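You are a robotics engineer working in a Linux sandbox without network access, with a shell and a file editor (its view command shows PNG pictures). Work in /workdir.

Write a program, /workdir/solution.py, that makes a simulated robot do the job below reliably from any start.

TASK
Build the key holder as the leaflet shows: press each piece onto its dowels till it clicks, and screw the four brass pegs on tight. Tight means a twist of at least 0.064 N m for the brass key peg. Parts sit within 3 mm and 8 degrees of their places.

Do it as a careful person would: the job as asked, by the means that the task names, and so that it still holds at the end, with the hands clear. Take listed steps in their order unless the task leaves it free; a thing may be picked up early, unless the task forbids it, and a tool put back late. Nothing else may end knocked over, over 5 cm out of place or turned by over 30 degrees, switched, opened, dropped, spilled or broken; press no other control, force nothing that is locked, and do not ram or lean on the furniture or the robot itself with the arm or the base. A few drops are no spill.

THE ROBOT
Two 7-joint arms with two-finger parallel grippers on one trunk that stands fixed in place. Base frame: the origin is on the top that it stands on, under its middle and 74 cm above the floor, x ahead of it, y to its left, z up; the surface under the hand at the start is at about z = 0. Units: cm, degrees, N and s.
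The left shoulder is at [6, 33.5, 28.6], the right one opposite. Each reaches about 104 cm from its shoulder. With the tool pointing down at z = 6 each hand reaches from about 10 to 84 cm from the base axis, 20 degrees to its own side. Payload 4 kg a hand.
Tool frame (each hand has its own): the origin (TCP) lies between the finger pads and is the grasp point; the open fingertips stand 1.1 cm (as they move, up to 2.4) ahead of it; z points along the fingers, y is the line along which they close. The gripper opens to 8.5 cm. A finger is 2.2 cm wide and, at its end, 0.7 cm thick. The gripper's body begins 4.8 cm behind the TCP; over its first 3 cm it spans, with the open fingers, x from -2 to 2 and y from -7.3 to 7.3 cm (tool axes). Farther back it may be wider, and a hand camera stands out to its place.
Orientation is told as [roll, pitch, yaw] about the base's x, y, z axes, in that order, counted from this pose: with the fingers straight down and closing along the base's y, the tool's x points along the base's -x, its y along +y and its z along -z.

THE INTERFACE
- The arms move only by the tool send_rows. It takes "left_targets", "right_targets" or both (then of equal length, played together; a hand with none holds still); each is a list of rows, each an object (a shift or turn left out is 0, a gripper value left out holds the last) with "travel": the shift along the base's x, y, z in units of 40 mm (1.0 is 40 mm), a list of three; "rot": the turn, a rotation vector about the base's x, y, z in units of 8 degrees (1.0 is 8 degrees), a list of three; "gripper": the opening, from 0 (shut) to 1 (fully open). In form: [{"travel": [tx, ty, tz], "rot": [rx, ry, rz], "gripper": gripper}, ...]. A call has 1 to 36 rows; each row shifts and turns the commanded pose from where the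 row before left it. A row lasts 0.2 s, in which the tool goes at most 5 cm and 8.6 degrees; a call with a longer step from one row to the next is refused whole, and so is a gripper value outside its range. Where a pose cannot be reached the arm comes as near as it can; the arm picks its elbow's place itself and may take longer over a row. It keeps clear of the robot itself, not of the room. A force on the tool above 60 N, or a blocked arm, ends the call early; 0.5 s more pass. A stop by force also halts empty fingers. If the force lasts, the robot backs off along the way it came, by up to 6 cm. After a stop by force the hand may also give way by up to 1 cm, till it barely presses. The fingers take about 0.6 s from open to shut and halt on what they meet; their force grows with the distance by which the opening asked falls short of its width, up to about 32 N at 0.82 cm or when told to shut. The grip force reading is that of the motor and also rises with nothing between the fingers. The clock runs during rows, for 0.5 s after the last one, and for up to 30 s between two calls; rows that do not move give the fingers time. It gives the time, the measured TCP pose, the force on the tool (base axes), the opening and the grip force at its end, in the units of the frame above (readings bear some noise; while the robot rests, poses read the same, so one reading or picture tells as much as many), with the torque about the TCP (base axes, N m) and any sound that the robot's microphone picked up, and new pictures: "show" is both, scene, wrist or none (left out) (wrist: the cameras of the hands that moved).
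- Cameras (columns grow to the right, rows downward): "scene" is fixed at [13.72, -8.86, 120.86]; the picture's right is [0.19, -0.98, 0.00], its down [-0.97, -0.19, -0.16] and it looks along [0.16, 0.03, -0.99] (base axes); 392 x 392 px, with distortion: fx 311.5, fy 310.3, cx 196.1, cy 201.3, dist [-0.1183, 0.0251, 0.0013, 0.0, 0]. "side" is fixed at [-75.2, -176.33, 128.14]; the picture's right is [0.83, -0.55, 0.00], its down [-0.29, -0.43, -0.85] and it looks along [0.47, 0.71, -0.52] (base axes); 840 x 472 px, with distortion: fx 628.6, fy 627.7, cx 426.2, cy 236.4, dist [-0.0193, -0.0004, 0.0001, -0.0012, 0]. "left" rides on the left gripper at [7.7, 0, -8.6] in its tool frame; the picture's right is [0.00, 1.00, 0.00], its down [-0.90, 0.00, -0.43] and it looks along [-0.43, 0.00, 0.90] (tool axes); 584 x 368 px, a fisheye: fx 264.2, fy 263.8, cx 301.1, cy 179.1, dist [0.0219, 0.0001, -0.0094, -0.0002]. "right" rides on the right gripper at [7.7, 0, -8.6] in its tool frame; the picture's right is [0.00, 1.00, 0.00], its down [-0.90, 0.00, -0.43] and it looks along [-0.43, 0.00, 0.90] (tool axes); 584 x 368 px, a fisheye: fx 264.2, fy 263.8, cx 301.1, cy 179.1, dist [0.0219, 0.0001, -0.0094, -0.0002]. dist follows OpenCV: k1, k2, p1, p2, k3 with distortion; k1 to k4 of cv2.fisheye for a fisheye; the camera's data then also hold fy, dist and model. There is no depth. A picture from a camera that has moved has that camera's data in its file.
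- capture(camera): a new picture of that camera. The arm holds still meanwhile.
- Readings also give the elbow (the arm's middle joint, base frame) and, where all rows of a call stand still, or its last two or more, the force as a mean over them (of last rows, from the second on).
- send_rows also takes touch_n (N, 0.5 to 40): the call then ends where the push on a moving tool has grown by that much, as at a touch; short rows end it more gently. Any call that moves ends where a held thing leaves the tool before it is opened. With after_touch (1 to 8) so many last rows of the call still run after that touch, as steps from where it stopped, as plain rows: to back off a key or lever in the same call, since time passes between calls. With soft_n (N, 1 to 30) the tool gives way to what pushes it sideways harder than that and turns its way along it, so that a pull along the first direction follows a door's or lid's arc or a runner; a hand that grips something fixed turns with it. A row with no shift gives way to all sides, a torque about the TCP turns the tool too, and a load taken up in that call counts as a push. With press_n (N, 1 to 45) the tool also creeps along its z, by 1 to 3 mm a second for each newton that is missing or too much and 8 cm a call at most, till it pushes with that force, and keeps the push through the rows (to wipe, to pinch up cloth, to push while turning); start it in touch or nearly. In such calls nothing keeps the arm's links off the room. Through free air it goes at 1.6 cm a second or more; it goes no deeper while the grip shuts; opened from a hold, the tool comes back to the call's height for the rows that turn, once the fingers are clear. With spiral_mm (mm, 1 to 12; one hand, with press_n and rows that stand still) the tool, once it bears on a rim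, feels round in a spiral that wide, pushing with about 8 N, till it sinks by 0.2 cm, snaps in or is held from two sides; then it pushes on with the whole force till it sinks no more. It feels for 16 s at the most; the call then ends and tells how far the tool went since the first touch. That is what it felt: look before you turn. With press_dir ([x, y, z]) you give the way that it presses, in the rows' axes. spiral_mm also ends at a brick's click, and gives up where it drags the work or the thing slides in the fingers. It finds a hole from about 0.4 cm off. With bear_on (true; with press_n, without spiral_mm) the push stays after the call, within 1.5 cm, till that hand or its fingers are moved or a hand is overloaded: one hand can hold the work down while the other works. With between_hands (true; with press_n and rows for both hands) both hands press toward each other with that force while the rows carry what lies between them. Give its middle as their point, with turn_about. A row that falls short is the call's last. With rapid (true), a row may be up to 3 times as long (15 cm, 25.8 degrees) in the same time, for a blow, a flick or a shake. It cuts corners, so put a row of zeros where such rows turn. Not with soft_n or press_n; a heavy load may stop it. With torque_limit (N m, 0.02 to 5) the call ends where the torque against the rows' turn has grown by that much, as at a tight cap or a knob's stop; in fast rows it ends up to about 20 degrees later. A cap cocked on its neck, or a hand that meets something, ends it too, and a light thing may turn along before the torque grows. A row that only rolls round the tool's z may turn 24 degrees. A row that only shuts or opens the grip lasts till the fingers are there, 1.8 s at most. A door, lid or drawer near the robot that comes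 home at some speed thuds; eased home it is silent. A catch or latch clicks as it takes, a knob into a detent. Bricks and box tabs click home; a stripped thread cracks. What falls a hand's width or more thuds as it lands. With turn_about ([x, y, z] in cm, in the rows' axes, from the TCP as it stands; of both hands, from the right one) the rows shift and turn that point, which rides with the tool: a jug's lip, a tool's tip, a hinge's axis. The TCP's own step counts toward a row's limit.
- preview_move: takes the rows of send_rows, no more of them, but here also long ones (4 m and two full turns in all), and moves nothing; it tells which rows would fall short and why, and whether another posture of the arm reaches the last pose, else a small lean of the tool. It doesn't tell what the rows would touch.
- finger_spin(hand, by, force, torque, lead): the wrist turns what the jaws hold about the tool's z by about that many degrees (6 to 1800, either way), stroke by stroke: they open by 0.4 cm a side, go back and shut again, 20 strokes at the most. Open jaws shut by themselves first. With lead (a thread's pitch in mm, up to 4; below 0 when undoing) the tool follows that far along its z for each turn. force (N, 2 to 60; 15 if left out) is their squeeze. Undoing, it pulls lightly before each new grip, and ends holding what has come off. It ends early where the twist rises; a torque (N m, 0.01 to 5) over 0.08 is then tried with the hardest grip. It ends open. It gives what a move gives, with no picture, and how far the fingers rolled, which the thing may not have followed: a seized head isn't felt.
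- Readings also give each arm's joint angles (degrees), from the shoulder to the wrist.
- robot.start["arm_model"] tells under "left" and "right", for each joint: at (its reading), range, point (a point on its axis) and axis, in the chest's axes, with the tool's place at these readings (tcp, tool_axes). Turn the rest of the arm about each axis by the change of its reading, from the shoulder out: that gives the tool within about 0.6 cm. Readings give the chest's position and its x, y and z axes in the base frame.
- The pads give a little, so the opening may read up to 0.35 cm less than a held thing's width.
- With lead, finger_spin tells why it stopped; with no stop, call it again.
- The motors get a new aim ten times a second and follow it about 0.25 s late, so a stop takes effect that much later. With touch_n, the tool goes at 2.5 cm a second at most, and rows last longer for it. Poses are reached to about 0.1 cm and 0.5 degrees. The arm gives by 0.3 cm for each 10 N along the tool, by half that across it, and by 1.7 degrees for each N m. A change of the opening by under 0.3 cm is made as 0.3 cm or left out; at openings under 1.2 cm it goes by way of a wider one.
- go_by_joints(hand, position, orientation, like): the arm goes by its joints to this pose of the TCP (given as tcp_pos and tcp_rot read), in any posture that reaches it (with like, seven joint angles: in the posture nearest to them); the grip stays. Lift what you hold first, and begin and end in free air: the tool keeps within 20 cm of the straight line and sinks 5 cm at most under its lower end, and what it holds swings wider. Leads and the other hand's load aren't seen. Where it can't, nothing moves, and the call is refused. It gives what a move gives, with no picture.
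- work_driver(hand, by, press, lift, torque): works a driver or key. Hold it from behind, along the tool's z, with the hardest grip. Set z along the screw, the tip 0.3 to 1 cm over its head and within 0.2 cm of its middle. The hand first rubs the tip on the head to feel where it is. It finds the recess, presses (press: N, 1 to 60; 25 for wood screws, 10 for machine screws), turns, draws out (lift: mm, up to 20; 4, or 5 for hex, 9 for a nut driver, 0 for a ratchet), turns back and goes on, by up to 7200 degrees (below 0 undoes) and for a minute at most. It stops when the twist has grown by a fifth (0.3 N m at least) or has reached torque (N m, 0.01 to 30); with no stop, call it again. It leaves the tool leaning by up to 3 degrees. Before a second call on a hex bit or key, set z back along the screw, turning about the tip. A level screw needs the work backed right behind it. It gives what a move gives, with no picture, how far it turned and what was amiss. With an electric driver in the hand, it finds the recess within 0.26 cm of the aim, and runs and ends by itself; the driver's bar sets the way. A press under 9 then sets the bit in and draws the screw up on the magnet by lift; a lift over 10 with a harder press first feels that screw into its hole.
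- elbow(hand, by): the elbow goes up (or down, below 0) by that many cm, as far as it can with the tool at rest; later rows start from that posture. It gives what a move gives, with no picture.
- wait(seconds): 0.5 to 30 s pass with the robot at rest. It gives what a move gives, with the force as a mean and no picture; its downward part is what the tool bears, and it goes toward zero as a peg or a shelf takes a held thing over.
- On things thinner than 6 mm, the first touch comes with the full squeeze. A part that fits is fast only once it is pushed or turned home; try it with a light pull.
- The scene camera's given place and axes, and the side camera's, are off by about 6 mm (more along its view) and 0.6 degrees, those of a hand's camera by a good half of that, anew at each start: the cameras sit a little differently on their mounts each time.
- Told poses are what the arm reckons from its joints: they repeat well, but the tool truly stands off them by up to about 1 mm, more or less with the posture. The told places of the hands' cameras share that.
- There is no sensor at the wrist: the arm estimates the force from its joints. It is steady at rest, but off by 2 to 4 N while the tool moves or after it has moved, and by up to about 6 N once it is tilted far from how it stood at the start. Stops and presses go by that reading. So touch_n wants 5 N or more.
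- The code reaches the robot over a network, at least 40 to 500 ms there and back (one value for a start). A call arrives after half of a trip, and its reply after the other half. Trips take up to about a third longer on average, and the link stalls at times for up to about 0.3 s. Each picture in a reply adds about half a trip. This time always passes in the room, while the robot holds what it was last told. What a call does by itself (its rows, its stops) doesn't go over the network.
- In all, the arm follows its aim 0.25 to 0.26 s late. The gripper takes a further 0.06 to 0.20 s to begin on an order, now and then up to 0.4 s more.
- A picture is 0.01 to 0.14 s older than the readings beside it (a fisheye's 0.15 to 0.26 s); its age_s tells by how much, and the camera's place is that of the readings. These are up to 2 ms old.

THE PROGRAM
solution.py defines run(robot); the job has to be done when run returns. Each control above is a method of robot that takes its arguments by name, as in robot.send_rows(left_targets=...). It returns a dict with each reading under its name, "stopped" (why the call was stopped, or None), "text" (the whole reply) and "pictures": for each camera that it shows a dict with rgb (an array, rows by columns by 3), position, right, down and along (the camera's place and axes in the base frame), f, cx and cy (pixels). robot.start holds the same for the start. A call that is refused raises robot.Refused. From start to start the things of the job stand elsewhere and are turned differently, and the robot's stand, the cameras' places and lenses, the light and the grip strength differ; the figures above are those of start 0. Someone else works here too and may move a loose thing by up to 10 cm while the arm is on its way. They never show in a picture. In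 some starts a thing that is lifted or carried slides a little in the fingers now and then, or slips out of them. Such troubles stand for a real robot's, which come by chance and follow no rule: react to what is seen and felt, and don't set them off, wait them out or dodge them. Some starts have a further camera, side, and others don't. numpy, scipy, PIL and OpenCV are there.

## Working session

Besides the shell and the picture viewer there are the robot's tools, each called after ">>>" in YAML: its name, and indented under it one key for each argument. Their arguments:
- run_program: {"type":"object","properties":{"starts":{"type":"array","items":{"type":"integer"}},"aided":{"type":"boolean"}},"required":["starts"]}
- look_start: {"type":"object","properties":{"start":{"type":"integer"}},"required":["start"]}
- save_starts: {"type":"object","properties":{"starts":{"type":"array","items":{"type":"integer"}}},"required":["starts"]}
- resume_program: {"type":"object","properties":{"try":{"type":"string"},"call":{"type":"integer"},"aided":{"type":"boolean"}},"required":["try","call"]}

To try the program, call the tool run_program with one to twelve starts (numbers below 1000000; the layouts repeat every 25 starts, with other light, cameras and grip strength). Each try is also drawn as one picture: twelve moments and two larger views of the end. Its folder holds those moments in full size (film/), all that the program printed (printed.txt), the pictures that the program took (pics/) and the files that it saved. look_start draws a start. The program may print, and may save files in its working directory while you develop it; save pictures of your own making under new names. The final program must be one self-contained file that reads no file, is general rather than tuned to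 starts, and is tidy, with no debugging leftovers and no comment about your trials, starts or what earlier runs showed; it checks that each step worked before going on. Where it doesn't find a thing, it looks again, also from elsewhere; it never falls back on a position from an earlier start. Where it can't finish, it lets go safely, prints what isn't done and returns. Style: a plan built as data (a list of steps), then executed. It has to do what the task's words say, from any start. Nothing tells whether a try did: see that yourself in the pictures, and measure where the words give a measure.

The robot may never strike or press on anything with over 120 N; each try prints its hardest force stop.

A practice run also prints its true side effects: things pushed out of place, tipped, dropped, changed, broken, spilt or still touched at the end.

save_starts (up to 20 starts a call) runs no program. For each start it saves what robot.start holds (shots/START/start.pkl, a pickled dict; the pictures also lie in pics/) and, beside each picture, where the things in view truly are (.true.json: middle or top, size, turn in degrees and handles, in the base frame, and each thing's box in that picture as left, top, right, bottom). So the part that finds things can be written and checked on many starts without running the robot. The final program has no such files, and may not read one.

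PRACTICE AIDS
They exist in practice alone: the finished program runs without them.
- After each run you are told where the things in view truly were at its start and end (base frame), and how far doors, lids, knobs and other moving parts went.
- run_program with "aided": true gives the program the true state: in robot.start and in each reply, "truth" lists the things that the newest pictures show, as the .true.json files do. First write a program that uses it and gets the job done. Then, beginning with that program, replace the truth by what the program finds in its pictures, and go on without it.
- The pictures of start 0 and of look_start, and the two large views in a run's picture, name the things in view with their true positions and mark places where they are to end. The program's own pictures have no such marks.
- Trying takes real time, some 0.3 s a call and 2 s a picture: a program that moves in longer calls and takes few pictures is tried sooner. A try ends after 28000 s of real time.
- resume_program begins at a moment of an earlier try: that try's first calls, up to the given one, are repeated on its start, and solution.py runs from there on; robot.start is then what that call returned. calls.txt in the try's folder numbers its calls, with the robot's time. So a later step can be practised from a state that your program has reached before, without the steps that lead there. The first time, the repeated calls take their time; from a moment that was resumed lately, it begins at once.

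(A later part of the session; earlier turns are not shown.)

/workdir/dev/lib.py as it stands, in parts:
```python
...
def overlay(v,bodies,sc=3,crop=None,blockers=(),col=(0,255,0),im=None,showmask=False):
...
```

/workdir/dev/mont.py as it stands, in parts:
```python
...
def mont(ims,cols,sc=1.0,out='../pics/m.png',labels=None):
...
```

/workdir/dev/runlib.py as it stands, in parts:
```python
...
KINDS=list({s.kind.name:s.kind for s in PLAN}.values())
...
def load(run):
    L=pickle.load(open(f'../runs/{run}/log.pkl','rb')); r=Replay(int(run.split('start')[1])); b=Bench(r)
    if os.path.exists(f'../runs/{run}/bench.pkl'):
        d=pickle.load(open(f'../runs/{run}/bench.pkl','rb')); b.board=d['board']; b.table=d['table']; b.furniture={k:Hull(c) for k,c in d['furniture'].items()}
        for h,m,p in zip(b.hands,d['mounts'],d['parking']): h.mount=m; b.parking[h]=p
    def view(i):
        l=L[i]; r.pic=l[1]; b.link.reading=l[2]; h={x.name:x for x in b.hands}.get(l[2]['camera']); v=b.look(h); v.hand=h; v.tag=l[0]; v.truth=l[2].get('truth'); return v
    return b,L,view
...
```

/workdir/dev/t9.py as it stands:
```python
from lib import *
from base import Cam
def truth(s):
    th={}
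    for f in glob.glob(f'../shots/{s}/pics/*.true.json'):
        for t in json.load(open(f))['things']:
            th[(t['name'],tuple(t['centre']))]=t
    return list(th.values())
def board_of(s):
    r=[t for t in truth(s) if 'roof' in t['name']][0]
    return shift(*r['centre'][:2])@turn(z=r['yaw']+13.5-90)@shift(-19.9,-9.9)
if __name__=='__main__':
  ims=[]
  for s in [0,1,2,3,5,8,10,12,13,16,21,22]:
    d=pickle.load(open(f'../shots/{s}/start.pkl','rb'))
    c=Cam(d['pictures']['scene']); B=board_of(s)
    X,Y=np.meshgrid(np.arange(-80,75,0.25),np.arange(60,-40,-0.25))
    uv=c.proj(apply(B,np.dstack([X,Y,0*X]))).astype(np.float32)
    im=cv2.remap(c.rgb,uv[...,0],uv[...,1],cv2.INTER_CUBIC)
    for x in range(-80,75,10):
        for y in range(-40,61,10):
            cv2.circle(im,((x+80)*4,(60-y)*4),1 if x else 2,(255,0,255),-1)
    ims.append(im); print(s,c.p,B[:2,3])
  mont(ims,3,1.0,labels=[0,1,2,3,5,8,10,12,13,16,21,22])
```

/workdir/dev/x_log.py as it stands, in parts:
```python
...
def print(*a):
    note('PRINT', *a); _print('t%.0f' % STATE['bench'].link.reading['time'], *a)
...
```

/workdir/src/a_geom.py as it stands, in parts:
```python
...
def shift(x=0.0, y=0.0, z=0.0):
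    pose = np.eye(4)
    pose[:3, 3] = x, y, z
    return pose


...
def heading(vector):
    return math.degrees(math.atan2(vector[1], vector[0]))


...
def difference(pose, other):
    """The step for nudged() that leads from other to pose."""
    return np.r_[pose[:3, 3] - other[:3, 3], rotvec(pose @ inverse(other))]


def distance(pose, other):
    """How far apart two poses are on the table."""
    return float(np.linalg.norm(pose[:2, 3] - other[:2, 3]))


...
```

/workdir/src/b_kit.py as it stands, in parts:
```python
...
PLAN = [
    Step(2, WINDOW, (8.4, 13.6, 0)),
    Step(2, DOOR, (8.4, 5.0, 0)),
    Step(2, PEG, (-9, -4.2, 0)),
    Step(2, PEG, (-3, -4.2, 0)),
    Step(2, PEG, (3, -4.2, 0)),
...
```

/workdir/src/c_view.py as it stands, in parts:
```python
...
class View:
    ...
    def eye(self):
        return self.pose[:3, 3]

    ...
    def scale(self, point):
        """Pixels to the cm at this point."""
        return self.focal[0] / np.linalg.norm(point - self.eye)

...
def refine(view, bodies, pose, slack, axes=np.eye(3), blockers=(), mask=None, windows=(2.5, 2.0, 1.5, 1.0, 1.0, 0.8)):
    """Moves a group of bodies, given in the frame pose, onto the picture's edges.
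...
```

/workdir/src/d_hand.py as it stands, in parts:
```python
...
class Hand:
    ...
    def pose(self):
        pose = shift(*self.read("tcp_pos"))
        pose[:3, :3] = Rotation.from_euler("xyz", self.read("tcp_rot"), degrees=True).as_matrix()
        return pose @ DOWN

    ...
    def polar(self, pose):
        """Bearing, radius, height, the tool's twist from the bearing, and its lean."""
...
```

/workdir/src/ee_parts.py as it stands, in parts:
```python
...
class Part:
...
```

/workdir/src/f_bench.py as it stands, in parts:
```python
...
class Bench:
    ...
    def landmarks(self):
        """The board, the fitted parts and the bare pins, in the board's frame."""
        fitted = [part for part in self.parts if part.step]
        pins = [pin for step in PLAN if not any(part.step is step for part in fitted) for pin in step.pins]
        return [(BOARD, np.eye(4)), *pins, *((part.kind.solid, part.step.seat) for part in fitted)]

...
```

```bash
cd /workdir/runs; head -12 012_start0/notes.txt | cut -c1-260; echo; cat 012_start1/notes.txt | cut -c1-200 | head -130
```

```text
  41 c28 p10 board [25.61 -4.03] -89.96310207698804 (array([-67., -33.]), array([66., 44.])) [array([ 0.43, -0.14, -0.09,  0.21,  0.04,  0.  ]), array([-0.1 ,  0.17, -0.82,  0.15, -0.03, -0.06])]
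 115 c66 p20 survey 15 [0, 1, 2, 'leaflet', 'board'] ['mort 0.47']
 140 c71 p21   sight window True [-0.09  0.07 -0.  ]
 140 c71 p21 take window fit right at [ 29.42 -60.22   0.8 ] r36 t123 l0 w4.20 -> [ 39.21 -12.42   2.  ] t122 c0.2
 145 c74 p21   grip w4.21 F32
 148 c76 p21 PRINT Trying again, as the window slipped out of the fingers.
 152 c79 p21 search window
 200 c104 p28 PRINT Trying again, as the window is not to be seen.
 202 c106 p28 search window
 246 c131 p34 PRINT Trying again, as the window is not to be seen.
 248 c133 p34 search window
 291 c156 p40 PRINT Trying again, as the window is not to be seen.

  40 c25 p9 board [25.29  0.94] -89.6848985449882 (array([-67., -33.]), array([67., 51.])) [array([ 0.13,  0.34, -0.06,  0.55, -0.29, -0.06]), array([ 0.14, -0.16, -0.74, -0.11,  0.29,  0.06])]
 103 c55 p16 PRINT Looking from elsewhere: the left hand did not get there: stopped in row 9 (left hand): the force on the tool passed its limit at 63 N (the readings are from after the stop); the com
 106 c57 p16 PRINT Looking from elsewhere: the left hand did not get there: stopped in row 7 (left hand): the force on the tool passed its limit at 63 N (the readings are from after the stop); the com
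 141 c74 p21 survey 16 [0, 1, 2, 'leaflet', 'board', (9, 6)] ['bras 0.58', 'bras 0.58']
 167 c79 p22   sight window True [0.25 0.16 0.  ]
 167 c79 p22 take window set down right at [ 25.34 -42.88   0.8 ] r22 t193 l12 w4.20 -> [ 47.6  -55.94   0.8 ] t191 c2.4
 174 c82 p22   grip w4.20 F26
 186 c88 p22   set down
 191 c93 p23   sight window True [0.05 0.03 0.  ]
 191 c93 p23 take window fit right at [ 47.65 -55.91   0.8 ] r48 t191 l0 w4.20 -> [38.94 -7.38  2.  ] t128 c0.1
 198 c97 p23   grip w4.20 F26
 208 c102 p24   line_up held [ 0.03 -0.11 -0.    0.06 -0.22 -0.38] miss [-0.09  0.03  1.31  0.19  0.05  0.12]
 218 c110 p24   lower h0.85 off [ 0.02 -0.01 -0.85] 0.12 F [-1.1, 0.0, 0.4]
 218 c111 p25   line_up held [ 0.02  0.01 -0.01  0.09 -0.1  -0.13] miss [-0.03  0.01  0.84 -0.44  0.29  0.27]
 221 c112 p25 HEARD snap
 221 c112 p25   press {'press_n': 14, 'spiral_mm': 2.5} went [-0.09 -0.    0.74] -0.50 F [0.2, -2.0, 0.6] ): it sank and bears again, or is held fro
 221 c113 p26   line_up held [-0.02  0.01  0.01 -0.06 -0.17  0.13] miss [ 0.07 -0.07  0.06 -0.2   0.22 -0.26]
 224 c116 p27   check ('0.88 1.00', array([ 0.  , -0.04, -0.08, -0.  , -0.  , -0.18]))
 232 c121 p28   sight door True [-0.18 -0.2  -0.  ]
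 232 c121 p28 take door fit right at [39.14 25.65  0.8 ] r67 t131 l0 w4.20 -> [30.34 -7.43  2.  ] t226 c0.2
 241 c126 p28   grip w4.20 F26
 249 c131 p29   line_up held [-0.2  -0.04  0.12 -0.2   0.19 -0.36] miss [ 0.1   0.05  1.04  0.13 -0.85  0.42]
 260 c139 p29   lower h0.53 off [-0.1  -0.04 -0.53] -0.07 F [0.4, 0.7, 0.5]
 261 c140 p29   press {'press_n': 12} went [0.   0.01 0.02] 0.10 F [-2.1, 0.6, 12.4] 
 263 c141 p29 HEARD snap
 263 c141 p29   press {'press_n': 18} went [0.05 0.03 0.65] 0.00 F [-3.1, -2.2, 18.4] 
 263 c142 p30   line_up held [-0.04 -0.01  0.06 -0.23 -0.27 -0.09] miss [ 0.13  0.02 -0.18  0.3   0.12 -0.03]
 267 c145 p31   check ('0.85 1.00', array([-0.06,  0.  , -0.09, -0.  , -0.  , -0.05]))
 275 c150 p32   sight brass peg True [-0.37 -0.06 -0.  ]
 275 c150 p32 take brass peg set down right at [ 13.84 -18.47   0.95] r18 t156 l20 w1.98 -> [ 53.51 -37.9    1.7 ] t208 c9.9
 283 c154 p32   grip w2.00 F26
 283 c154 p32 PRINT Trying again, as the right hand finds no free way.
 300 c162 p32   set down
 305 c165 p33   sight brass peg True [ 0.02  0.26 -0.  ]
 309 c168 p34 PRINT The brass peg is not where it was.
 309 c168 p34   sight brass peg False [0. 0. 0.]
 316 c171 p35   sight brass peg True [ 0.04 -0.4   0.  ]
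 324 c174 p36   sight brass peg True [ 0.12  0.2  -0.  ]
 324 c174 p36 take brass peg set down right at [ 34.42 -40.98   0.95] r30 t259 l20 w1.98 -> [ 47.6  -55.94   1.7 ] t220 c8.3
 332 c178 p36   grip w2.00 F26
 345 c184 p36   set down
 352 c189 p37   sight brass peg True [-0.11  0.19  0.  ]
 352 c189 p37 take brass peg fit right at [ 47.49 -55.74   1.7 ] r47 t176 l0 w1.98 -> [21.04  9.92  2.9 ] t115 c1.5
 359 c192 p37   grip w2.00 F26
 369 c197 p38   line_up held [ 0.18 -0.1  -0.19  1.19 -2.18  0.04] miss [-0.71  0.12  1.44 -0.94  1.92 -0.04]
 372 c200 p39   line_up held [ 0.04 -0.01  0.01  0.12 -0.02  0.05] miss [ 0.   -0.07  1.18 -0.19  0.21 -0.12]
 382 c208 p39   lower h0.49 off [ 0.14  0.02 -0.48] -0.13 F [0.0, 2.0, 1.1]
 495 c227 p40   check ('0.55 1.00', array([ 0.01, -0.01,  0.09,  0.  ,  0.  ,  0.55]))
 506 c232 p41   sight brass peg True [-0.12 -0.3  -0.02]
 506 c232 p41 take brass peg set down right at [ 53.39 -38.2    0.95] r49 t176 l20 w1.98 -> [ 53.51 -37.9    1.7 ] t238 c6.3
 513 c235 p41   grip w2.00 F27
 526 c241 p41   set down
 534 c246 p42   sight brass peg True [-0.08  0.14 -0.  ]
 534 c246 p42 take brass peg fit right at [ 53.42 -37.77   1.7 ] r48 t175 l0 w1.98 -> [21.07  3.92  2.9 ] t127 c1.1
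 542 c251 p42   grip w1.96 F26
 551 c256 p43   line_up held [ 0.12 -0.12 -0.16  0.6  -1.67  0.66] miss [-0.22  0.2   1.31 -0.44  2.03 -0.65]
 556 c261 p44   line_up held [  0.65   0.01  -1.12  -0.28 -19.54  -0.44] miss [-1.13 -0.04  2.74  0.14 19.41  0.55]
 562 c266 p45   line_up held [-0.54 -0.01  0.55  0.56 12.1   0.42] miss [  0.62  -0.17   0.43  -1.01 -11.92  -0.25]
 571 c273 p45   lower h0.88 off [ 0.13  0.06 -0.87] 0.07 F [0.2, -1.9, 1.6]
 576 c274 p45   press {'press_n': 8, 'spiral_mm': 2.5} went [-0.23 -0.03  0.58] -0.40 F [1.5, -1.4, 1.6] ): it sank and bears again, or is held fro
 699 c293 p46   check ('0.56 1.00', array([0.02, 0.04, 0.15, 0.  , 0.  , 0.78]))
 711 c298 p47 PRINT The brass peg is not where it was.
 711 c298 p47   sight brass peg False [0. 0. 0.]
 722 c301 p48   sight brass peg True [ 0.04 -0.2  -0.  ]
 722 c301 p48 take brass peg set down right at [ 44.05 -31.37   0.95] r39 t121 l20 w1.98 -> [ 53.51 -37.9    1.7 ] t232 c6.7
 731 c305 p48   grip w2.00 F26
 745 c311 p48   set down
 752 c316 p49   sight brass peg True [-0.15  0.15 -0.  ]
 752 c316 p49 take brass peg fit right at [ 53.36 -37.76   1.7 ] r48 t173 l0 w1.98 -> [21.11 -2.08  2.9 ] t124 c0.6
 759 c319 p49   grip w1.96 F26
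 768 c324 p50   line_up held [ 0.06 -0.1  -0.15  0.65 -2.41 -0.06] miss [-0.14  0.19  1.43 -0.51  2.38  0.25]
 772 c329 p51   line_up held [-0.01 -0.01 -0.01  0.17 -0.1   0.07] miss [-0.09 -0.05  1.16 -0.69  0.27 -0.26]
 784 c339 p51   lower h1.05 off [ 0.07  0.01 -1.04] 0.24 F [0.4, -0.4, 1.5]
 788 c340 p51   press {'press_n': 8, 'spiral_mm': 2.5} went [-0.22 -0.03  0.59] -0.11 F [0.3, -0.5, 1.5] ): it sank and bears again, or is held fro
 901 c359 p52   check ('0.56 1.00', array([-0.04, -0.13, -0.33, -0.  ,  0.  ,  0.02]))
 904 c361 p52 search brass peg
1018 c414 p66   sight brass peg True [-0.03 -0.15 -0.  ]
1026 c417 p67   sight brass peg True [ 0.04 -0.04 -0.  ]
1026 c417 p67 take brass peg set down right at [ 44.62 -46.31   0.95] r40 t325 l20 w1.98 -> [ 50.59 -52.92   1.7 ] t233 c9.7
1033 c420 p67   grip w2.00 F26
1047 c426 p67   set down
1055 c431 p68   sight brass peg True [-0.01  0.18 -0.  ]
1055 c431 p68 take brass peg fit right at [ 50.58 -52.74   1.7 ] r49 t187 l0 w1.98 -> [21.14 -8.08  2.9 ] t118 c0.1
1061 c434 p68   grip w2.00 F26
1071 c439 p69   line_up held [ 0.02 -0.06  0.02 -0.06 -0.11  0.01] miss [-0.07  0.15  0.96  0.27  0.25 -0.21]
1083 c449 p69   lower h0.68 off [ 0.   -0.01 -0.68] -0.01 F [0.4, 1.4, 1.3]
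1088 c450 p69   press {'press_n': 8, 'spiral_mm': 2.5} went [-0.24  0.01  0.64] -0.01 F [0.3, 2.0, 1.4] ): it sank and bears again, or is held fro
1200 c469 p70   check ('0.55 1.00', array([-0.04, -0.07, -0.23, -0.  ,  0.  , -0.1 ]))
1210 c474 p71   sight sieve True [ 0.09 -0.05  0.  ]
1210 c474 p71 take sieve fit right at [ 62.77 -30.15   0.8 ] r57 t245 l0 w3.80 -> [39.1  -0.38  2.  ] t194 c0.7
1219 c479 p71   grip w3.77 F25
1229 c484 p72   line_up held [-0.01 -0.1  -0.01  0.11 -0.03 -0.  ] miss [ 0.04 -0.04  1.14 -0.58 -0.06 -0.06]
1243 c494 p72   lower h0.02 off [ 0.   -0.01 -0.02] -0.06 F [-0.4, -0.7, 5.8]
1245 c495 p72 HEARD snap
1245 c495 p72   press {'press_n': 12} went [-0.03  0.03  0.12] 0.00 F [-1.4, -2.6, 11.7] 
1245 c496 p73   line_up held [-0.02  0.04 -0.02  0.07 -0.01 -0.  ] miss [ 0.   -0.09 -0.14 -0.18  0.07 -0.04]
1248 c499 p74   check ('0.68 1.00', array([-0.  , -0.  , -0.04, -0.  ,  0.  ,  0.05]))
1260 c506 p75   sight pestle True [ 0.13 -0.11 -0.  ]
1260 c506 p75 take pestle fit left at [46.29 34.93  0.9 ] r40 t135 l0 w1.50 -> [33.49  0.79  2.1 ] t230 c0.3
1266 c509 p75   grip w1.60 F26
1274 c514 p76   line_up held [-0.13  0.08  0.31 -0.86 -2.47 -0.96] miss [0.21 0.01 0.75 0.73 2.1  1.46]
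1279 c519 p77   line_up held [ 0.06 -0.    0.02  0.01  0.15  0.26] miss [-0.12  0.06  1.2   0.24  0.18 -0.29]
1292 c529 p77   lower h0.44 off [ 0.04  0.01 -0.44] 0.01 F [-1.5, -0.5, 0.9]
1294 c530 p77   press {'press_n': 12} went [ 0.07 -0.02  0.04] 0.10 F [-3.3, 1.9, 11.3] 
1296 c531 p77   press {'press_n': 18} went [ 0.    0.01 -0.  ] 0.00 F [-4.2, 3.3, 18.0] 
1298 c532 p77   press {'press_n': 24} went [0.02 0.01 0.02] -0.10 F [-5.2, 5.0, 25.0] 
1298 c533 p78   line_up held [-0.08  0.04  0.08  0.25 -2.87 -0.89] miss [-0.17 -0.04  0.29 -0.03  3.24  0.94]
1302 c535 p78 PRINT Trying again, as no click.
1304 c537 p78 PRINT Trying again, as no hand can get at the pestle.
1307 c539 p78 PRINT Trying again, as no hand can get at the pestle.
1309 c541 p78 PRINT Trying again, as no hand can get at the pestle.
1312 c543 p78 PRINT Trying again, as no hand can get at the pestle.
1315 c545 p78 PRINT Trying again, as no hand can get at the pestle.
1318 c547 p78 PRINT Trying again, as no hand can get at the pestle.
1321 c549 p78 PRINT Trying again, as no hand can get at the pestle.
1324 c551 p78 PRINT Trying again, as no hand can get at the pestle.
1327 c553 p78 PRINT Trying again, as no hand can get at the pestle.
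1330 c555 p78 PRINT Trying again, as no hand can get at the pestle.
1332 c557 p78 PRINT Trying again, as no hand can get at the pestle.
1335 c559 p78 PRINT Trying again, as no hand can get at the pestle.
1338 c561 p78 PRINT Trying again, as no hand can get at the pestle.
1338 c561 p78 PRINT Stopping, as the pestle could not be fitted.
```

```bash
cd /workdir/dev; cat > calls.py <<'E'
import pickle,sys,numpy as np
run=sys.argv[1]; C=pickle.load(open(f'../runs/{run}/calls.pkl','rb'))
for i in range(int(sys.argv[2]),min(len(C),int(sys.argv[3])+1)):
    tag,c,a,r=C[i-1]; h='left' if 'left_targets' in a or a.get('hand')=='left' else 'right'
    o={k:(len(v) if isinstance(v,list) else v) for k,v in a.items()}
    if c=='send_rows' or c=='finger_spin': print(i,tag,o,'t%.0f'%r['time'],r[h+'_tcp_pos'],r[h+'_tcp_rot'],'F',r[h+'_force'],'w',r[h+'_width'],'el',np.round(r[h+'_elbow']),np.round(r[h+'_joint angles']).astype(int).tolist(),(r['stopped'] or '')[:70], r.get('fingers rolled',''))
    else: print(i,tag,c,o,r['text'][:100].replace('\n',' ') if c=='preview_move' else '')
E
python calls.py 012_start1 48 60; python calls.py 012_start0 72 78; python calls.py 012_start1 208 226
```

```text
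48 survey capture {'camera': 'right'} 
49 survey preview_move {'right_targets': 7} every row is in reach
50 survey {'right_targets': 21} t95 [32.02, -48.03, 14.9] [0.1, 0.1, 149.9] F [0.2, -1.5, 1.1] w 8.53 el [ 12. -41.  69.] [-46, 14, -19, 126, 7, 41, -8]  
51 survey preview_move {'left_targets': 7} every row is in reach
52 survey {'left_targets': 23} t100 [6.0, 63.02, 15.95] [-0.2, 0.0, 0.1] F [-1.0, -0.6, -0.4] w 8.53 el [19. 43. 67.] [-34, 22, 72, 127, -28, 50, -56]  
53 survey capture {'camera': 'left'} 
54 survey preview_move {'left_targets': 14} every row is in reach
55 survey {'left_targets': 36} t103 [5.57, 72.81, 16.28] [3.0, 1.0, -2.3] F [-1.1, -6.9, 1.7] w 8.44 el [21. 49. 65.] [-46, 30, 63, 113, -34, 54, -52] stopped in row 9 (left hand): the force on the tool passed its limit a 
56 survey preview_move {'left_targets': 13} every row is in reach
57 survey {'left_targets': 36} t106 [5.82, 72.76, 16.34] [2.1, -0.1, -1.1] F [-2.2, -4.9, 0.5] w 8.44 el [20. 50. 64.] [-47, 31, 63, 112, -34, 56, -53] stopped in row 7 (left hand): the force on the tool passed its limit a 
58 survey preview_move {'left_targets': 11} every row is in reach
59 survey {'left_targets': 33} t114 [40.01, -0.77, 23.73] [-2.1, 0.0, -136.1] F [0.2, -0.5, 0.5] w 8.53 el [17. 15. 65.] [61, 29, 25, 84, -12, 72, -78]  
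60 survey capture {'camera': 'left'} 
72 take {'right_targets': 4} t141 [29.36, -60.2, 7.08] [0.2, 0.2, -171.8] F [0.9, 0.4, 1.0] w 6.44 el [ 14. -53.  65.] [-67, 31, -23, 121, 23, 31, 35]  
73 take {'right_targets': 5, 'touch_n': 8} t144 [29.47, -60.21, 2.57] [-0.1, 0.1, -172.3] F [0.3, 0.6, 1.7] w 6.4 el [ 17. -56.  62.] [-62, 37, -18, 122, 26, 24, 31]  
74 take {'right_targets': 2} t145 [29.46, -60.22, 2.58] [-0.1, 0.1, -172.4] F [0.2, 0.5, 1.6] w 4.21 el [ 17. -56.  62.] [-62, 37, -18, 122, 26, 24, 31]  
75  preview_move {'right_targets': 7} every row is in reach
76  {'right_targets': 21} t148 [43.49, -35.89, 8.87] [0.2, -0.2, -126.9] F [-0.7, -0.9, 0.3] w 0.0 el [ 25. -45.  64.] [-29, 33, -34, 116, 30, 39, 28] stopped in row 12 (right hand): the held thing left the tool; the comm 
77  {'left_targets': 2} t149 [32.0, 47.96, 15.04] [-0.1, 0.1, -150.0] F [0.8, -0.5, 1.4] w 8.5 el [16. 35. 70.] [-7, 13, 27, 127, -9, 42, 10]  
78  {'right_targets': 2} t150 [43.48, -35.89, 8.86] [0.1, -0.2, -126.9] F [-0.7, -1.0, 0.3] w 3.0 el [ 25. -45.  64.] [-29, 33, -34, 116, 30, 39, 28]  
208 lower {'right_targets': 13, 'touch_n': 6} t382 [21.47, 9.63, 5.79] [1.4, 2.2, -44.7] F [0.0, 2.0, 1.1] w 2.0 el [ 29. -14.  58.] [41, 47, -45, 105, 45, 45, 27] stopped in row 9 (right hand): the force on the tool changed by as muc 
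209  {'hand': 'right', 'by': 120, 'force': 20, 'torque': 0.12, 'lead': 1.0} t390 [21.23, 9.73, 5.76] [-2.4, 0.2, -165.1] F [1.8, -1.6, 1.3] w 2.95 el [ 17. -10.  62.] [65, 38, -6, 106, 4, 34, -59]  120.0
210  {'right_targets': 15} t394 [21.47, 9.56, 5.68] [1.3, 2.1, -44.1] F [0.0, -0.2, 1.2] w 2.95 el [ 28. -13.  59.] [44, 45, -39, 105, 39, 42, 32]  
211  {'hand': 'right', 'by': 120, 'force': 20, 'torque': 0.12, 'lead': 1.0} t402 [21.03, 9.83, 5.78] [-2.3, 0.2, -164.4] F [1.1, -0.8, -0.5] w 2.95 el [ 16. -10.  62.] [67, 38, -4, 106, 2, 34, -56]  120.0
212  {'right_targets': 15} t406 [21.53, 9.68, 5.78] [1.2, 2.3, -44.8] F [1.3, -0.1, -0.4] w 2.95 el [ 27. -13.  59.] [45, 44, -36, 105, 35, 41, 35]  
213  {'hand': 'right', 'by': 120, 'force': 20, 'torque': 0.12, 'lead': 1.0} t414 [21.04, 9.84, 5.84] [-2.2, -0.2, -164.9] F [0.9, -0.5, 0.5] w 2.95 el [16. -9. 62.] [68, 38, -2, 106, 0, 35, -54]  120.0
214  {'right_targets': 15} t418 [21.46, 9.64, 5.67] [1.2, 2.2, -44.4] F [0.1, -0.4, -0.4] w 2.95 el [ 26. -13.  60.] [47, 43, -34, 105, 34, 40, 36]  
215  {'hand': 'right', 'by': 120, 'force': 20, 'torque': 0.12, 'lead': 1.0} t427 [21.06, 9.82, 5.7] [-2.4, -0.1, -164.6] F [0.2, -0.6, -0.6] w 2.95 el [16. -9. 62.] [68, 38, -2, 106, -1, 35, -54]  120.0
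216  {'right_targets': 15} t430 [21.5, 9.74, 5.72] [1.3, 2.3, -44.9] F [0.3, -0.6, 0.7] w 2.95 el [ 26. -13.  60.] [47, 43, -34, 105, 34, 40, 36]  
217  {'hand': 'right', 'by': 120, 'force': 20, 'torque': 0.12, 'lead': 1.0} t438 [21.04, 9.82, 5.74] [-2.3, 0.1, -164.8] F [0.1, 0.8, 1.8] w 2.95 el [16. -9. 62.] [69, 38, -1, 106, -1, 34, -54]  120.0
218  {'right_targets': 15} t442 [21.49, 9.65, 5.62] [1.4, 2.1, -44.7] F [0.2, 0.6, 0.6] w 2.95 el [ 26. -13.  60.] [47, 43, -33, 105, 34, 40, 36]  
219  {'hand': 'right', 'by': 120, 'force': 20, 'torque': 0.12, 'lead': 1.0} t450 [21.04, 9.83, 5.6] [-2.4, 0.1, -164.7] F [0.7, 0.2, 1.9] w 2.95 el [16. -9. 62.] [69, 38, -1, 106, -1, 34, -53]  120.0
220  {'right_targets': 15} t454 [21.44, 9.68, 5.67] [1.5, 2.3, -44.5] F [1.6, -0.9, -0.4] w 2.95 el [ 26. -13.  60.] [47, 43, -33, 105, 34, 39, 36]  
221  {'hand': 'right', 'by': 120, 'force': 20, 'torque': 0.12, 'lead': 1.0} t462 [21.07, 9.83, 5.62] [-2.3, 0.2, -164.9] F [0.6, 0.2, 0.2] w 2.95 el [16. -9. 62.] [69, 38, -1, 106, -1, 34, -53]  120.0
222  {'right_targets': 15} t466 [21.49, 9.66, 5.66] [1.1, 2.3, -44.6] F [-0.5, -1.5, -0.2] w 2.95 el [ 26. -13.  60.] [47, 43, -33, 105, 33, 40, 37]  
223  {'hand': 'right', 'by': 120, 'force': 20, 'torque': 0.12, 'lead': 1.0} t474 [21.02, 9.81, 5.68] [-2.2, -0.1, -164.8] F [1.0, 0.2, 0.3] w 2.95 el [16. -9. 62.] [69, 38, -1, 106, -2, 35, -53]  120.0
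224  {'right_targets': 15} t478 [21.43, 9.7, 5.59] [1.2, 2.3, -44.4] F [1.2, -0.4, 1.7] w 2.95 el [ 26. -13.  60.] [47, 43, -33, 105, 33, 40, 37]  
225  {'hand': 'right', 'by': 120, 'force': 20, 'torque': 0.12, 'lead': 1.0} t494 [21.31, 9.84, 5.54] [-1.0, 2.1, -105.1] F [2.0, 0.1, -0.2] w 2.95 el [ 20. -11.  61.] [58, 39, -16, 105, 16, 36, -9] the twist at the wrist rose to the torque asked for 88.0
226  {'right_targets': 3} t495 [21.26, 9.86, 8.82] [-1.0, 2.1, -105.1] F [1.0, 0.8, -0.1] w 2.95 el [ 20. -13.  63.] [57, 36, -18, 104, 14, 40, -8]  
```

View /workdir/runs/012_start1/film.png

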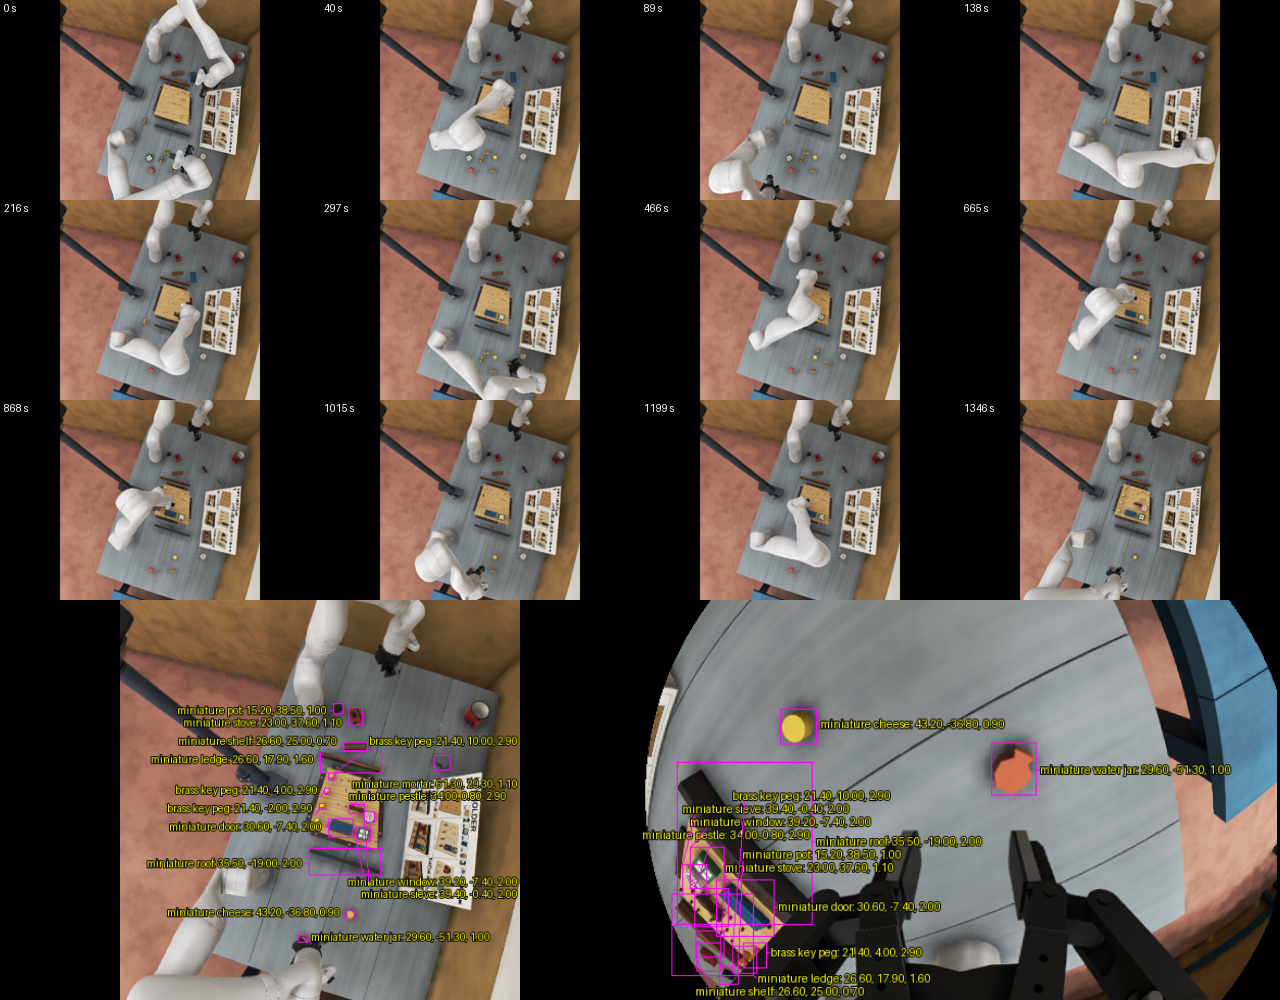

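```bash
cd /workdir/dev; cat ../runs/011_start*/printed.txt | cut -c1-150; cat >> runlib.py <<'E'
KIND={k.name:k for k in KINDS}
def load2(run):
    b,L,view0=load(run)
    def view(i):
        st=L[i][2]['state']
        if st:
            b.parts=[Part(KIND[n],P,1.0,PLAN[k] if k is not None else None) for n,P,k in st['parts']]
            for h,(m,hi,held) in zip(b.hands,st['hands']): h.holding=b.parts[hi] if hi is not None else None; h.held=held
        return view0(i)
    return b,L,view
E
cat > t35.py <<'E'
from runlib import *
import t9
run=sys.argv[1]
b,L,view=load2(run); B=t9.board_of(int(run.split('start')[1])%25); print('true',B[:2,3],heading(B[:3,0]))
for i,l in enumerate(L):
    if l[2]['camera']=='scene' or l[0] not in ('get_bearings','line_up','check'): continue
    v=view(i)
    blockers=[(p.kind.solid,p.pose) for p in b.parts if p.pose[2,3]>1.7]
    f=refine(v,b.landmarks(),b.board,(.3,.3,.3,1,1,1),blockers=blockers,windows=(5,4,3,2,1.5,1,.8))
    print(i,l[0],v.hand.name,'tcp',v.hand.pose[:3,3],'tw%.0f'%v.hand.polar(v.hand.pose)[3],'yaw%.0f'%heading(v.hand.pose[:3,0]),'%.2f'%f.support,difference(f.pose@shift(0,6),B@shift(0,6)))
E
python t35.py 012_start1
```

```text
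t 49.9 board [32.84 25.08] -135.1923679313841 (array([-66., -33.]), array([70., 52.])) [np.float64(60.0), np.float64(10.0)]
left [-0.07  0.41 -0.18 -0.15 -0.01 -0.  ]
right [-0.08  0.24 -0.03  0.26  0.23  0.16]
Looking from elsewhere: the left hand finds no free way.
Looking from elsewhere: the left hand finds no free way.
Looking from elsewhere: the left hand finds no free way.
Looking from elsewhere: the left hand finds no free way.
Looking from elsewhere: the left hand finds no free way.
Looking from elsewhere: the left hand finds no free way.
Looking from elsewhere: the left hand finds no free way.
Looking from elsewhere: the left hand finds no free way.
Looking from elsewhere: the left hand finds no free way.
t 158.2 21 (array([[ -0.71,   0.7 ,   0.  , 101.01],
       [ -0.7 ,  -0.71,   0.  ,  30.42],
       [  0.  ,   0.  ,   1.  ,   0.  ],
       [  0.  ,   0.  ,   0.  ,   1.  ]]), np.float64(0.41652694802420837))
t 46.0 board [25.52 -3.97] -90.15419217588888 (array([-67., -33.]), array([67., 53.])) [np.float64(30.0), np.float64(-50.0)]
left [ 0.48  0.4   0.29  0.24 -0.08 -0.18]
right [ 0.    0.3  -0.32  0.23  0.19  0.05]
t 132.2 19 (array([[-0.  ,  1.  ,  0.  , 69.72],
       [-1.  , -0.  ,  0.  , 47.92],
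       [ 0.  ,  0.  ,  1.  ,  0.  ],
       [ 0.  ,  0.  ,  0.  ,  1.  ]]), np.float64(0.4069380973879661))
t 44.6 board [15.54 -4.02] -90.39128929922663 (array([-67., -33.]), array([67., 53.])) [np.float64(30.0), np.float64(-50.0)]
left [-0.04 -0.01 -0.21  0.18 -0.44 -0.11]
right [-0.44  0.15  0.47 -0.21  0.72  0.33]
t 108.9 18 (array([[-0.01,  1.  ,  0.  , 60.71],
       [-1.  , -0.01,  0.  , 48.62],
       [ 0.  ,  0.  ,  1.  ,  0.  ],
       [ 0.  ,  0.  ,  0.  ,  1.  ]]), np.float64(0.45816324153242427))
t 42.5 board [25.48 -8.93] -90.30831974515303 (array([-67., -35.]), array([67., 52.])) [np.float64(20.0), np.float64(-60.0)]
left [ 0.15  0.1  -0.3  -0.14 -0.38 -0.25]
right [-0.23  0.17 -0.21  0.15  0.08  0.17]
t 138.7 21 (array([[-0.01,  1.  ,  0.  , 68.74],
       [-1.  , -0.01,  0.  , 39.84],
       [ 0.  ,  0.  ,  1.  ,  0.  ],
       [ 0.  ,  0.  ,  0.  ,  1.  ]]), np.float64(0.3857969488534662))
true [25.774  0.986] -90.5
1 get_bearings left tcp [44.38 11.96 24.27] tw29 yaw180 0.88 [-0.43   0.114 -0.045 -0.99   0.476  0.294]
2 get_bearings right tcp [ 44.67 -30.87  28.96] tw3 yaw180 0.79 [-0.811  0.732 -0.211 -0.437  0.015  0.756]
3 get_bearings left tcp [31.54  1.08 14.96] tw110 yaw-122 0.87 [-0.304  0.14   0.054 -0.254  0.486  0.419]
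4 get_bearings left tcp [31.52  0.95 14.98] tw180 yaw-52 0.86 [-0.288  0.144 -0.047  0.115  0.518  0.334]
5 get_bearings left tcp [31.5   1.04 15.  ] tw250 yaw18 0.85 [-0.306  0.112 -0.012  0.449  0.066  0.307]
6 get_bearings right tcp [31.51  0.97 14.91] tw110 yaw123 0.87 [-0.462  0.046  0.013  0.109  0.327  0.795]
7 get_bearings right tcp [31.44  1.12 14.99] tw180 yaw53 0.86 [-0.498  0.044 -0.018 -0.012  0.138  0.852]
8 get_bearings right tcp [31.37  1.04 15.07] tw250 yaw-17 0.85 [-0.47   0.042 -0.006 -0.205  0.277  0.805]
23 line_up right tcp [38.92 -7.37  4.96] tw128 yaw90 0.86 [-0.61  -0.011 -0.068  0.081  0.431  0.884]
24 line_up right tcp [38.95 -7.43  4.5 ] tw128 yaw90 0.86 [-0.588 -0.002 -0.06   0.031  0.389  0.858]
25 line_up right tcp [38.94 -7.52  3.76] tw128 yaw90 0.86 [-0.633 -0.002 -0.078 -0.145  0.125  0.714]
26 check right tcp [38.94 -7.51  8.39] tw128 yaw90 0.82 [-0.546 -0.01   0.012  0.416  0.504  0.379]
28 line_up right tcp [30.34 -7.38  4.91] tw226 yaw0 0.83 [-0.54   0.076  0.014 -0.178  0.275  0.74 ]
29 line_up right tcp [30.4  -7.43  3.73] tw226 yaw-0 0.84 [-0.511  0.081 -0.003 -0.153  0.293  0.883]
30 check right tcp [30.38 -7.44  7.73] tw226 yaw-0 0.81 [-0.503  0.05  -0.029 -0.175  0.291  0.866]
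37 line_up right tcp [21.02  9.91  6.73] tw115 yaw135 0.83 [-0.132 -0.199 -0.312  0.908  0.049  0.856]
38 line_up right tcp [21.61  9.54  6.48] tw115 yaw135 0.91 [-0.231 -0.133 -0.244  0.879  0.031  0.898]
39 check right tcp [21.26  9.86  8.82] tw175 yaw75 0.73 [-0.403  0.078  0.149 -0.394  0.47   0.504]
42 line_up right tcp [21.13  3.9   6.8 ] tw128 yaw120 0.81 [-0.374  0.016  0.081 -0.061  0.339  0.581]
43 line_up right tcp [21.38  3.83  6.68] tw126 yaw121 0.80 [-0.414  0.012  0.072 -0.093  0.362  0.595]
44 line_up right tcp [21.92  2.92  5.04] tw126 yaw121 0.80 [-0.518 -0.012  0.136 -0.027  0.007  0.507]
45 check right tcp [21.3   3.78  8.95] tw164 yaw84 0.79 [-0.467  0.075  0.167 -0.251  0.438  0.746]
49 line_up right tcp [21.09 -2.04  6.84] tw124 yaw120 0.78 [-0.362  0.109  0.021  0.087 -0.06   0.708]
50 line_up right tcp [21.3  -2.02  6.6 ] tw124 yaw120 0.77 [-0.399  0.096  0.051  0.123 -0.118  0.737]
51 check right tcp [21.27 -2.24  8.78] tw183 yaw61 0.72 [-0.429  0.067  0.184  0.461 -0.013  0.663]
68 line_up right tcp [21.12 -8.06  6.75] tw119 yaw120 0.77 [-0.433  0.071  0.187  0.078  0.36   0.81 ]
69 check right tcp [21.24 -8.09  8.71] tw180 yaw59 0.71 [-0.46   0.18   0.204  0.738  0.039  0.804]
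71 line_up right tcp [39.14 -0.43  5.02] tw194 yaw30 0.64 [-0.541  0.096  0.058 -0.47   0.151  1.047]
72 line_up right tcp [39.13 -0.4   3.78] tw194 yaw30 0.65 [-0.576  0.106  0.062 -0.536  0.194  1.123]
73 check right tcp [39.1  -0.34  7.93] tw194 yaw30 0.62 [-0.439  0.071  0.044 -0.181  0.114  0.924]
75 line_up left tcp [33.48  0.83  5.52] tw230 yaw0 0.62 [-0.23   0.054  0.118  0.047 -0.108  0.381]
76 line_up left tcp [33.73  0.87  5.97] tw228 yaw-1 0.66 [-0.196  0.054  0.049  0.331 -0.427  0.362]
77 line_up left tcp [33.77  0.81  5.15] tw228 yaw-1 0.63 [-0.191  0.042  0.049  0.267 -0.577  0.331]
```

```bash
cd /workdir/dev; cat > show.py <<'E'
from runlib import *
run=sys.argv[1]; b,L,view=load2(run); ims=[]; idx=[int(x) for x in sys.argv[3:]]; mode=sys.argv[2]
for i in idx:
    v=view(i); h=v.hand
    if mode=='raw': ims.append(overlay(v,[],sc=1 if len(idx)>4 else 1.4)); continue
    if mode=='all': ims.append(overlay(v,[(p.kind.solid,p.pose) for p in b.parts if np.linalg.norm(p.pose[:3,3]-v.eye)<45],sc=1 if len(idx)>4 else 1.4)); continue
    if h.holding: P=h.pose@h.held; k=h.holding.kind
    else:
        p=min(b.parts,key=lambda p:distance(p.pose,h.pose)); P=p.pose; k=p.kind
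    r=int(v.scale(P[:3,3])*(min(k.solid.size.max(),8)*0.5+1.2)); sc=200/r
    if mode=='fit':
        f=refine(v,[(k.solid,np.eye(4))],P,(.15,.15,.01,.1,.1,1),h.pose[:3,:3],windows=(4,3,2,1.5,1,.8)); P=f.pose; print(i,k.name,f.support)
    ims.append(overlay(v,[] if mode=='crop' else [(k.solid,P)],sc=sc,crop=(P[:3,3],r)))
mont(ims,{'raw':2 if len(idx)<5 else 3,'all':2 if len(idx)<5 else 3}.get(mode,4),1.0,labels=idx)
E
python show.py 012_start1 fit 74 75 76 77 36 37 42 68 45 69 35 66
```

```text
74 pestle 0.6030497606514222
75 pestle 0.5605778158432413
76 pestle 0.6555739688190079
77 pestle 0.602778968286901
36 brass peg 0.5328800872914066
37 brass peg 0.4286736437367487
42 brass peg 0.4970036423357185
68 brass peg 0.4787746100253276
45 brass peg 0.5259442656223221
69 brass peg 0.5614303973548019
35 brass peg 0.49066415643563854
66 brass peg 0.4941184730999429
```

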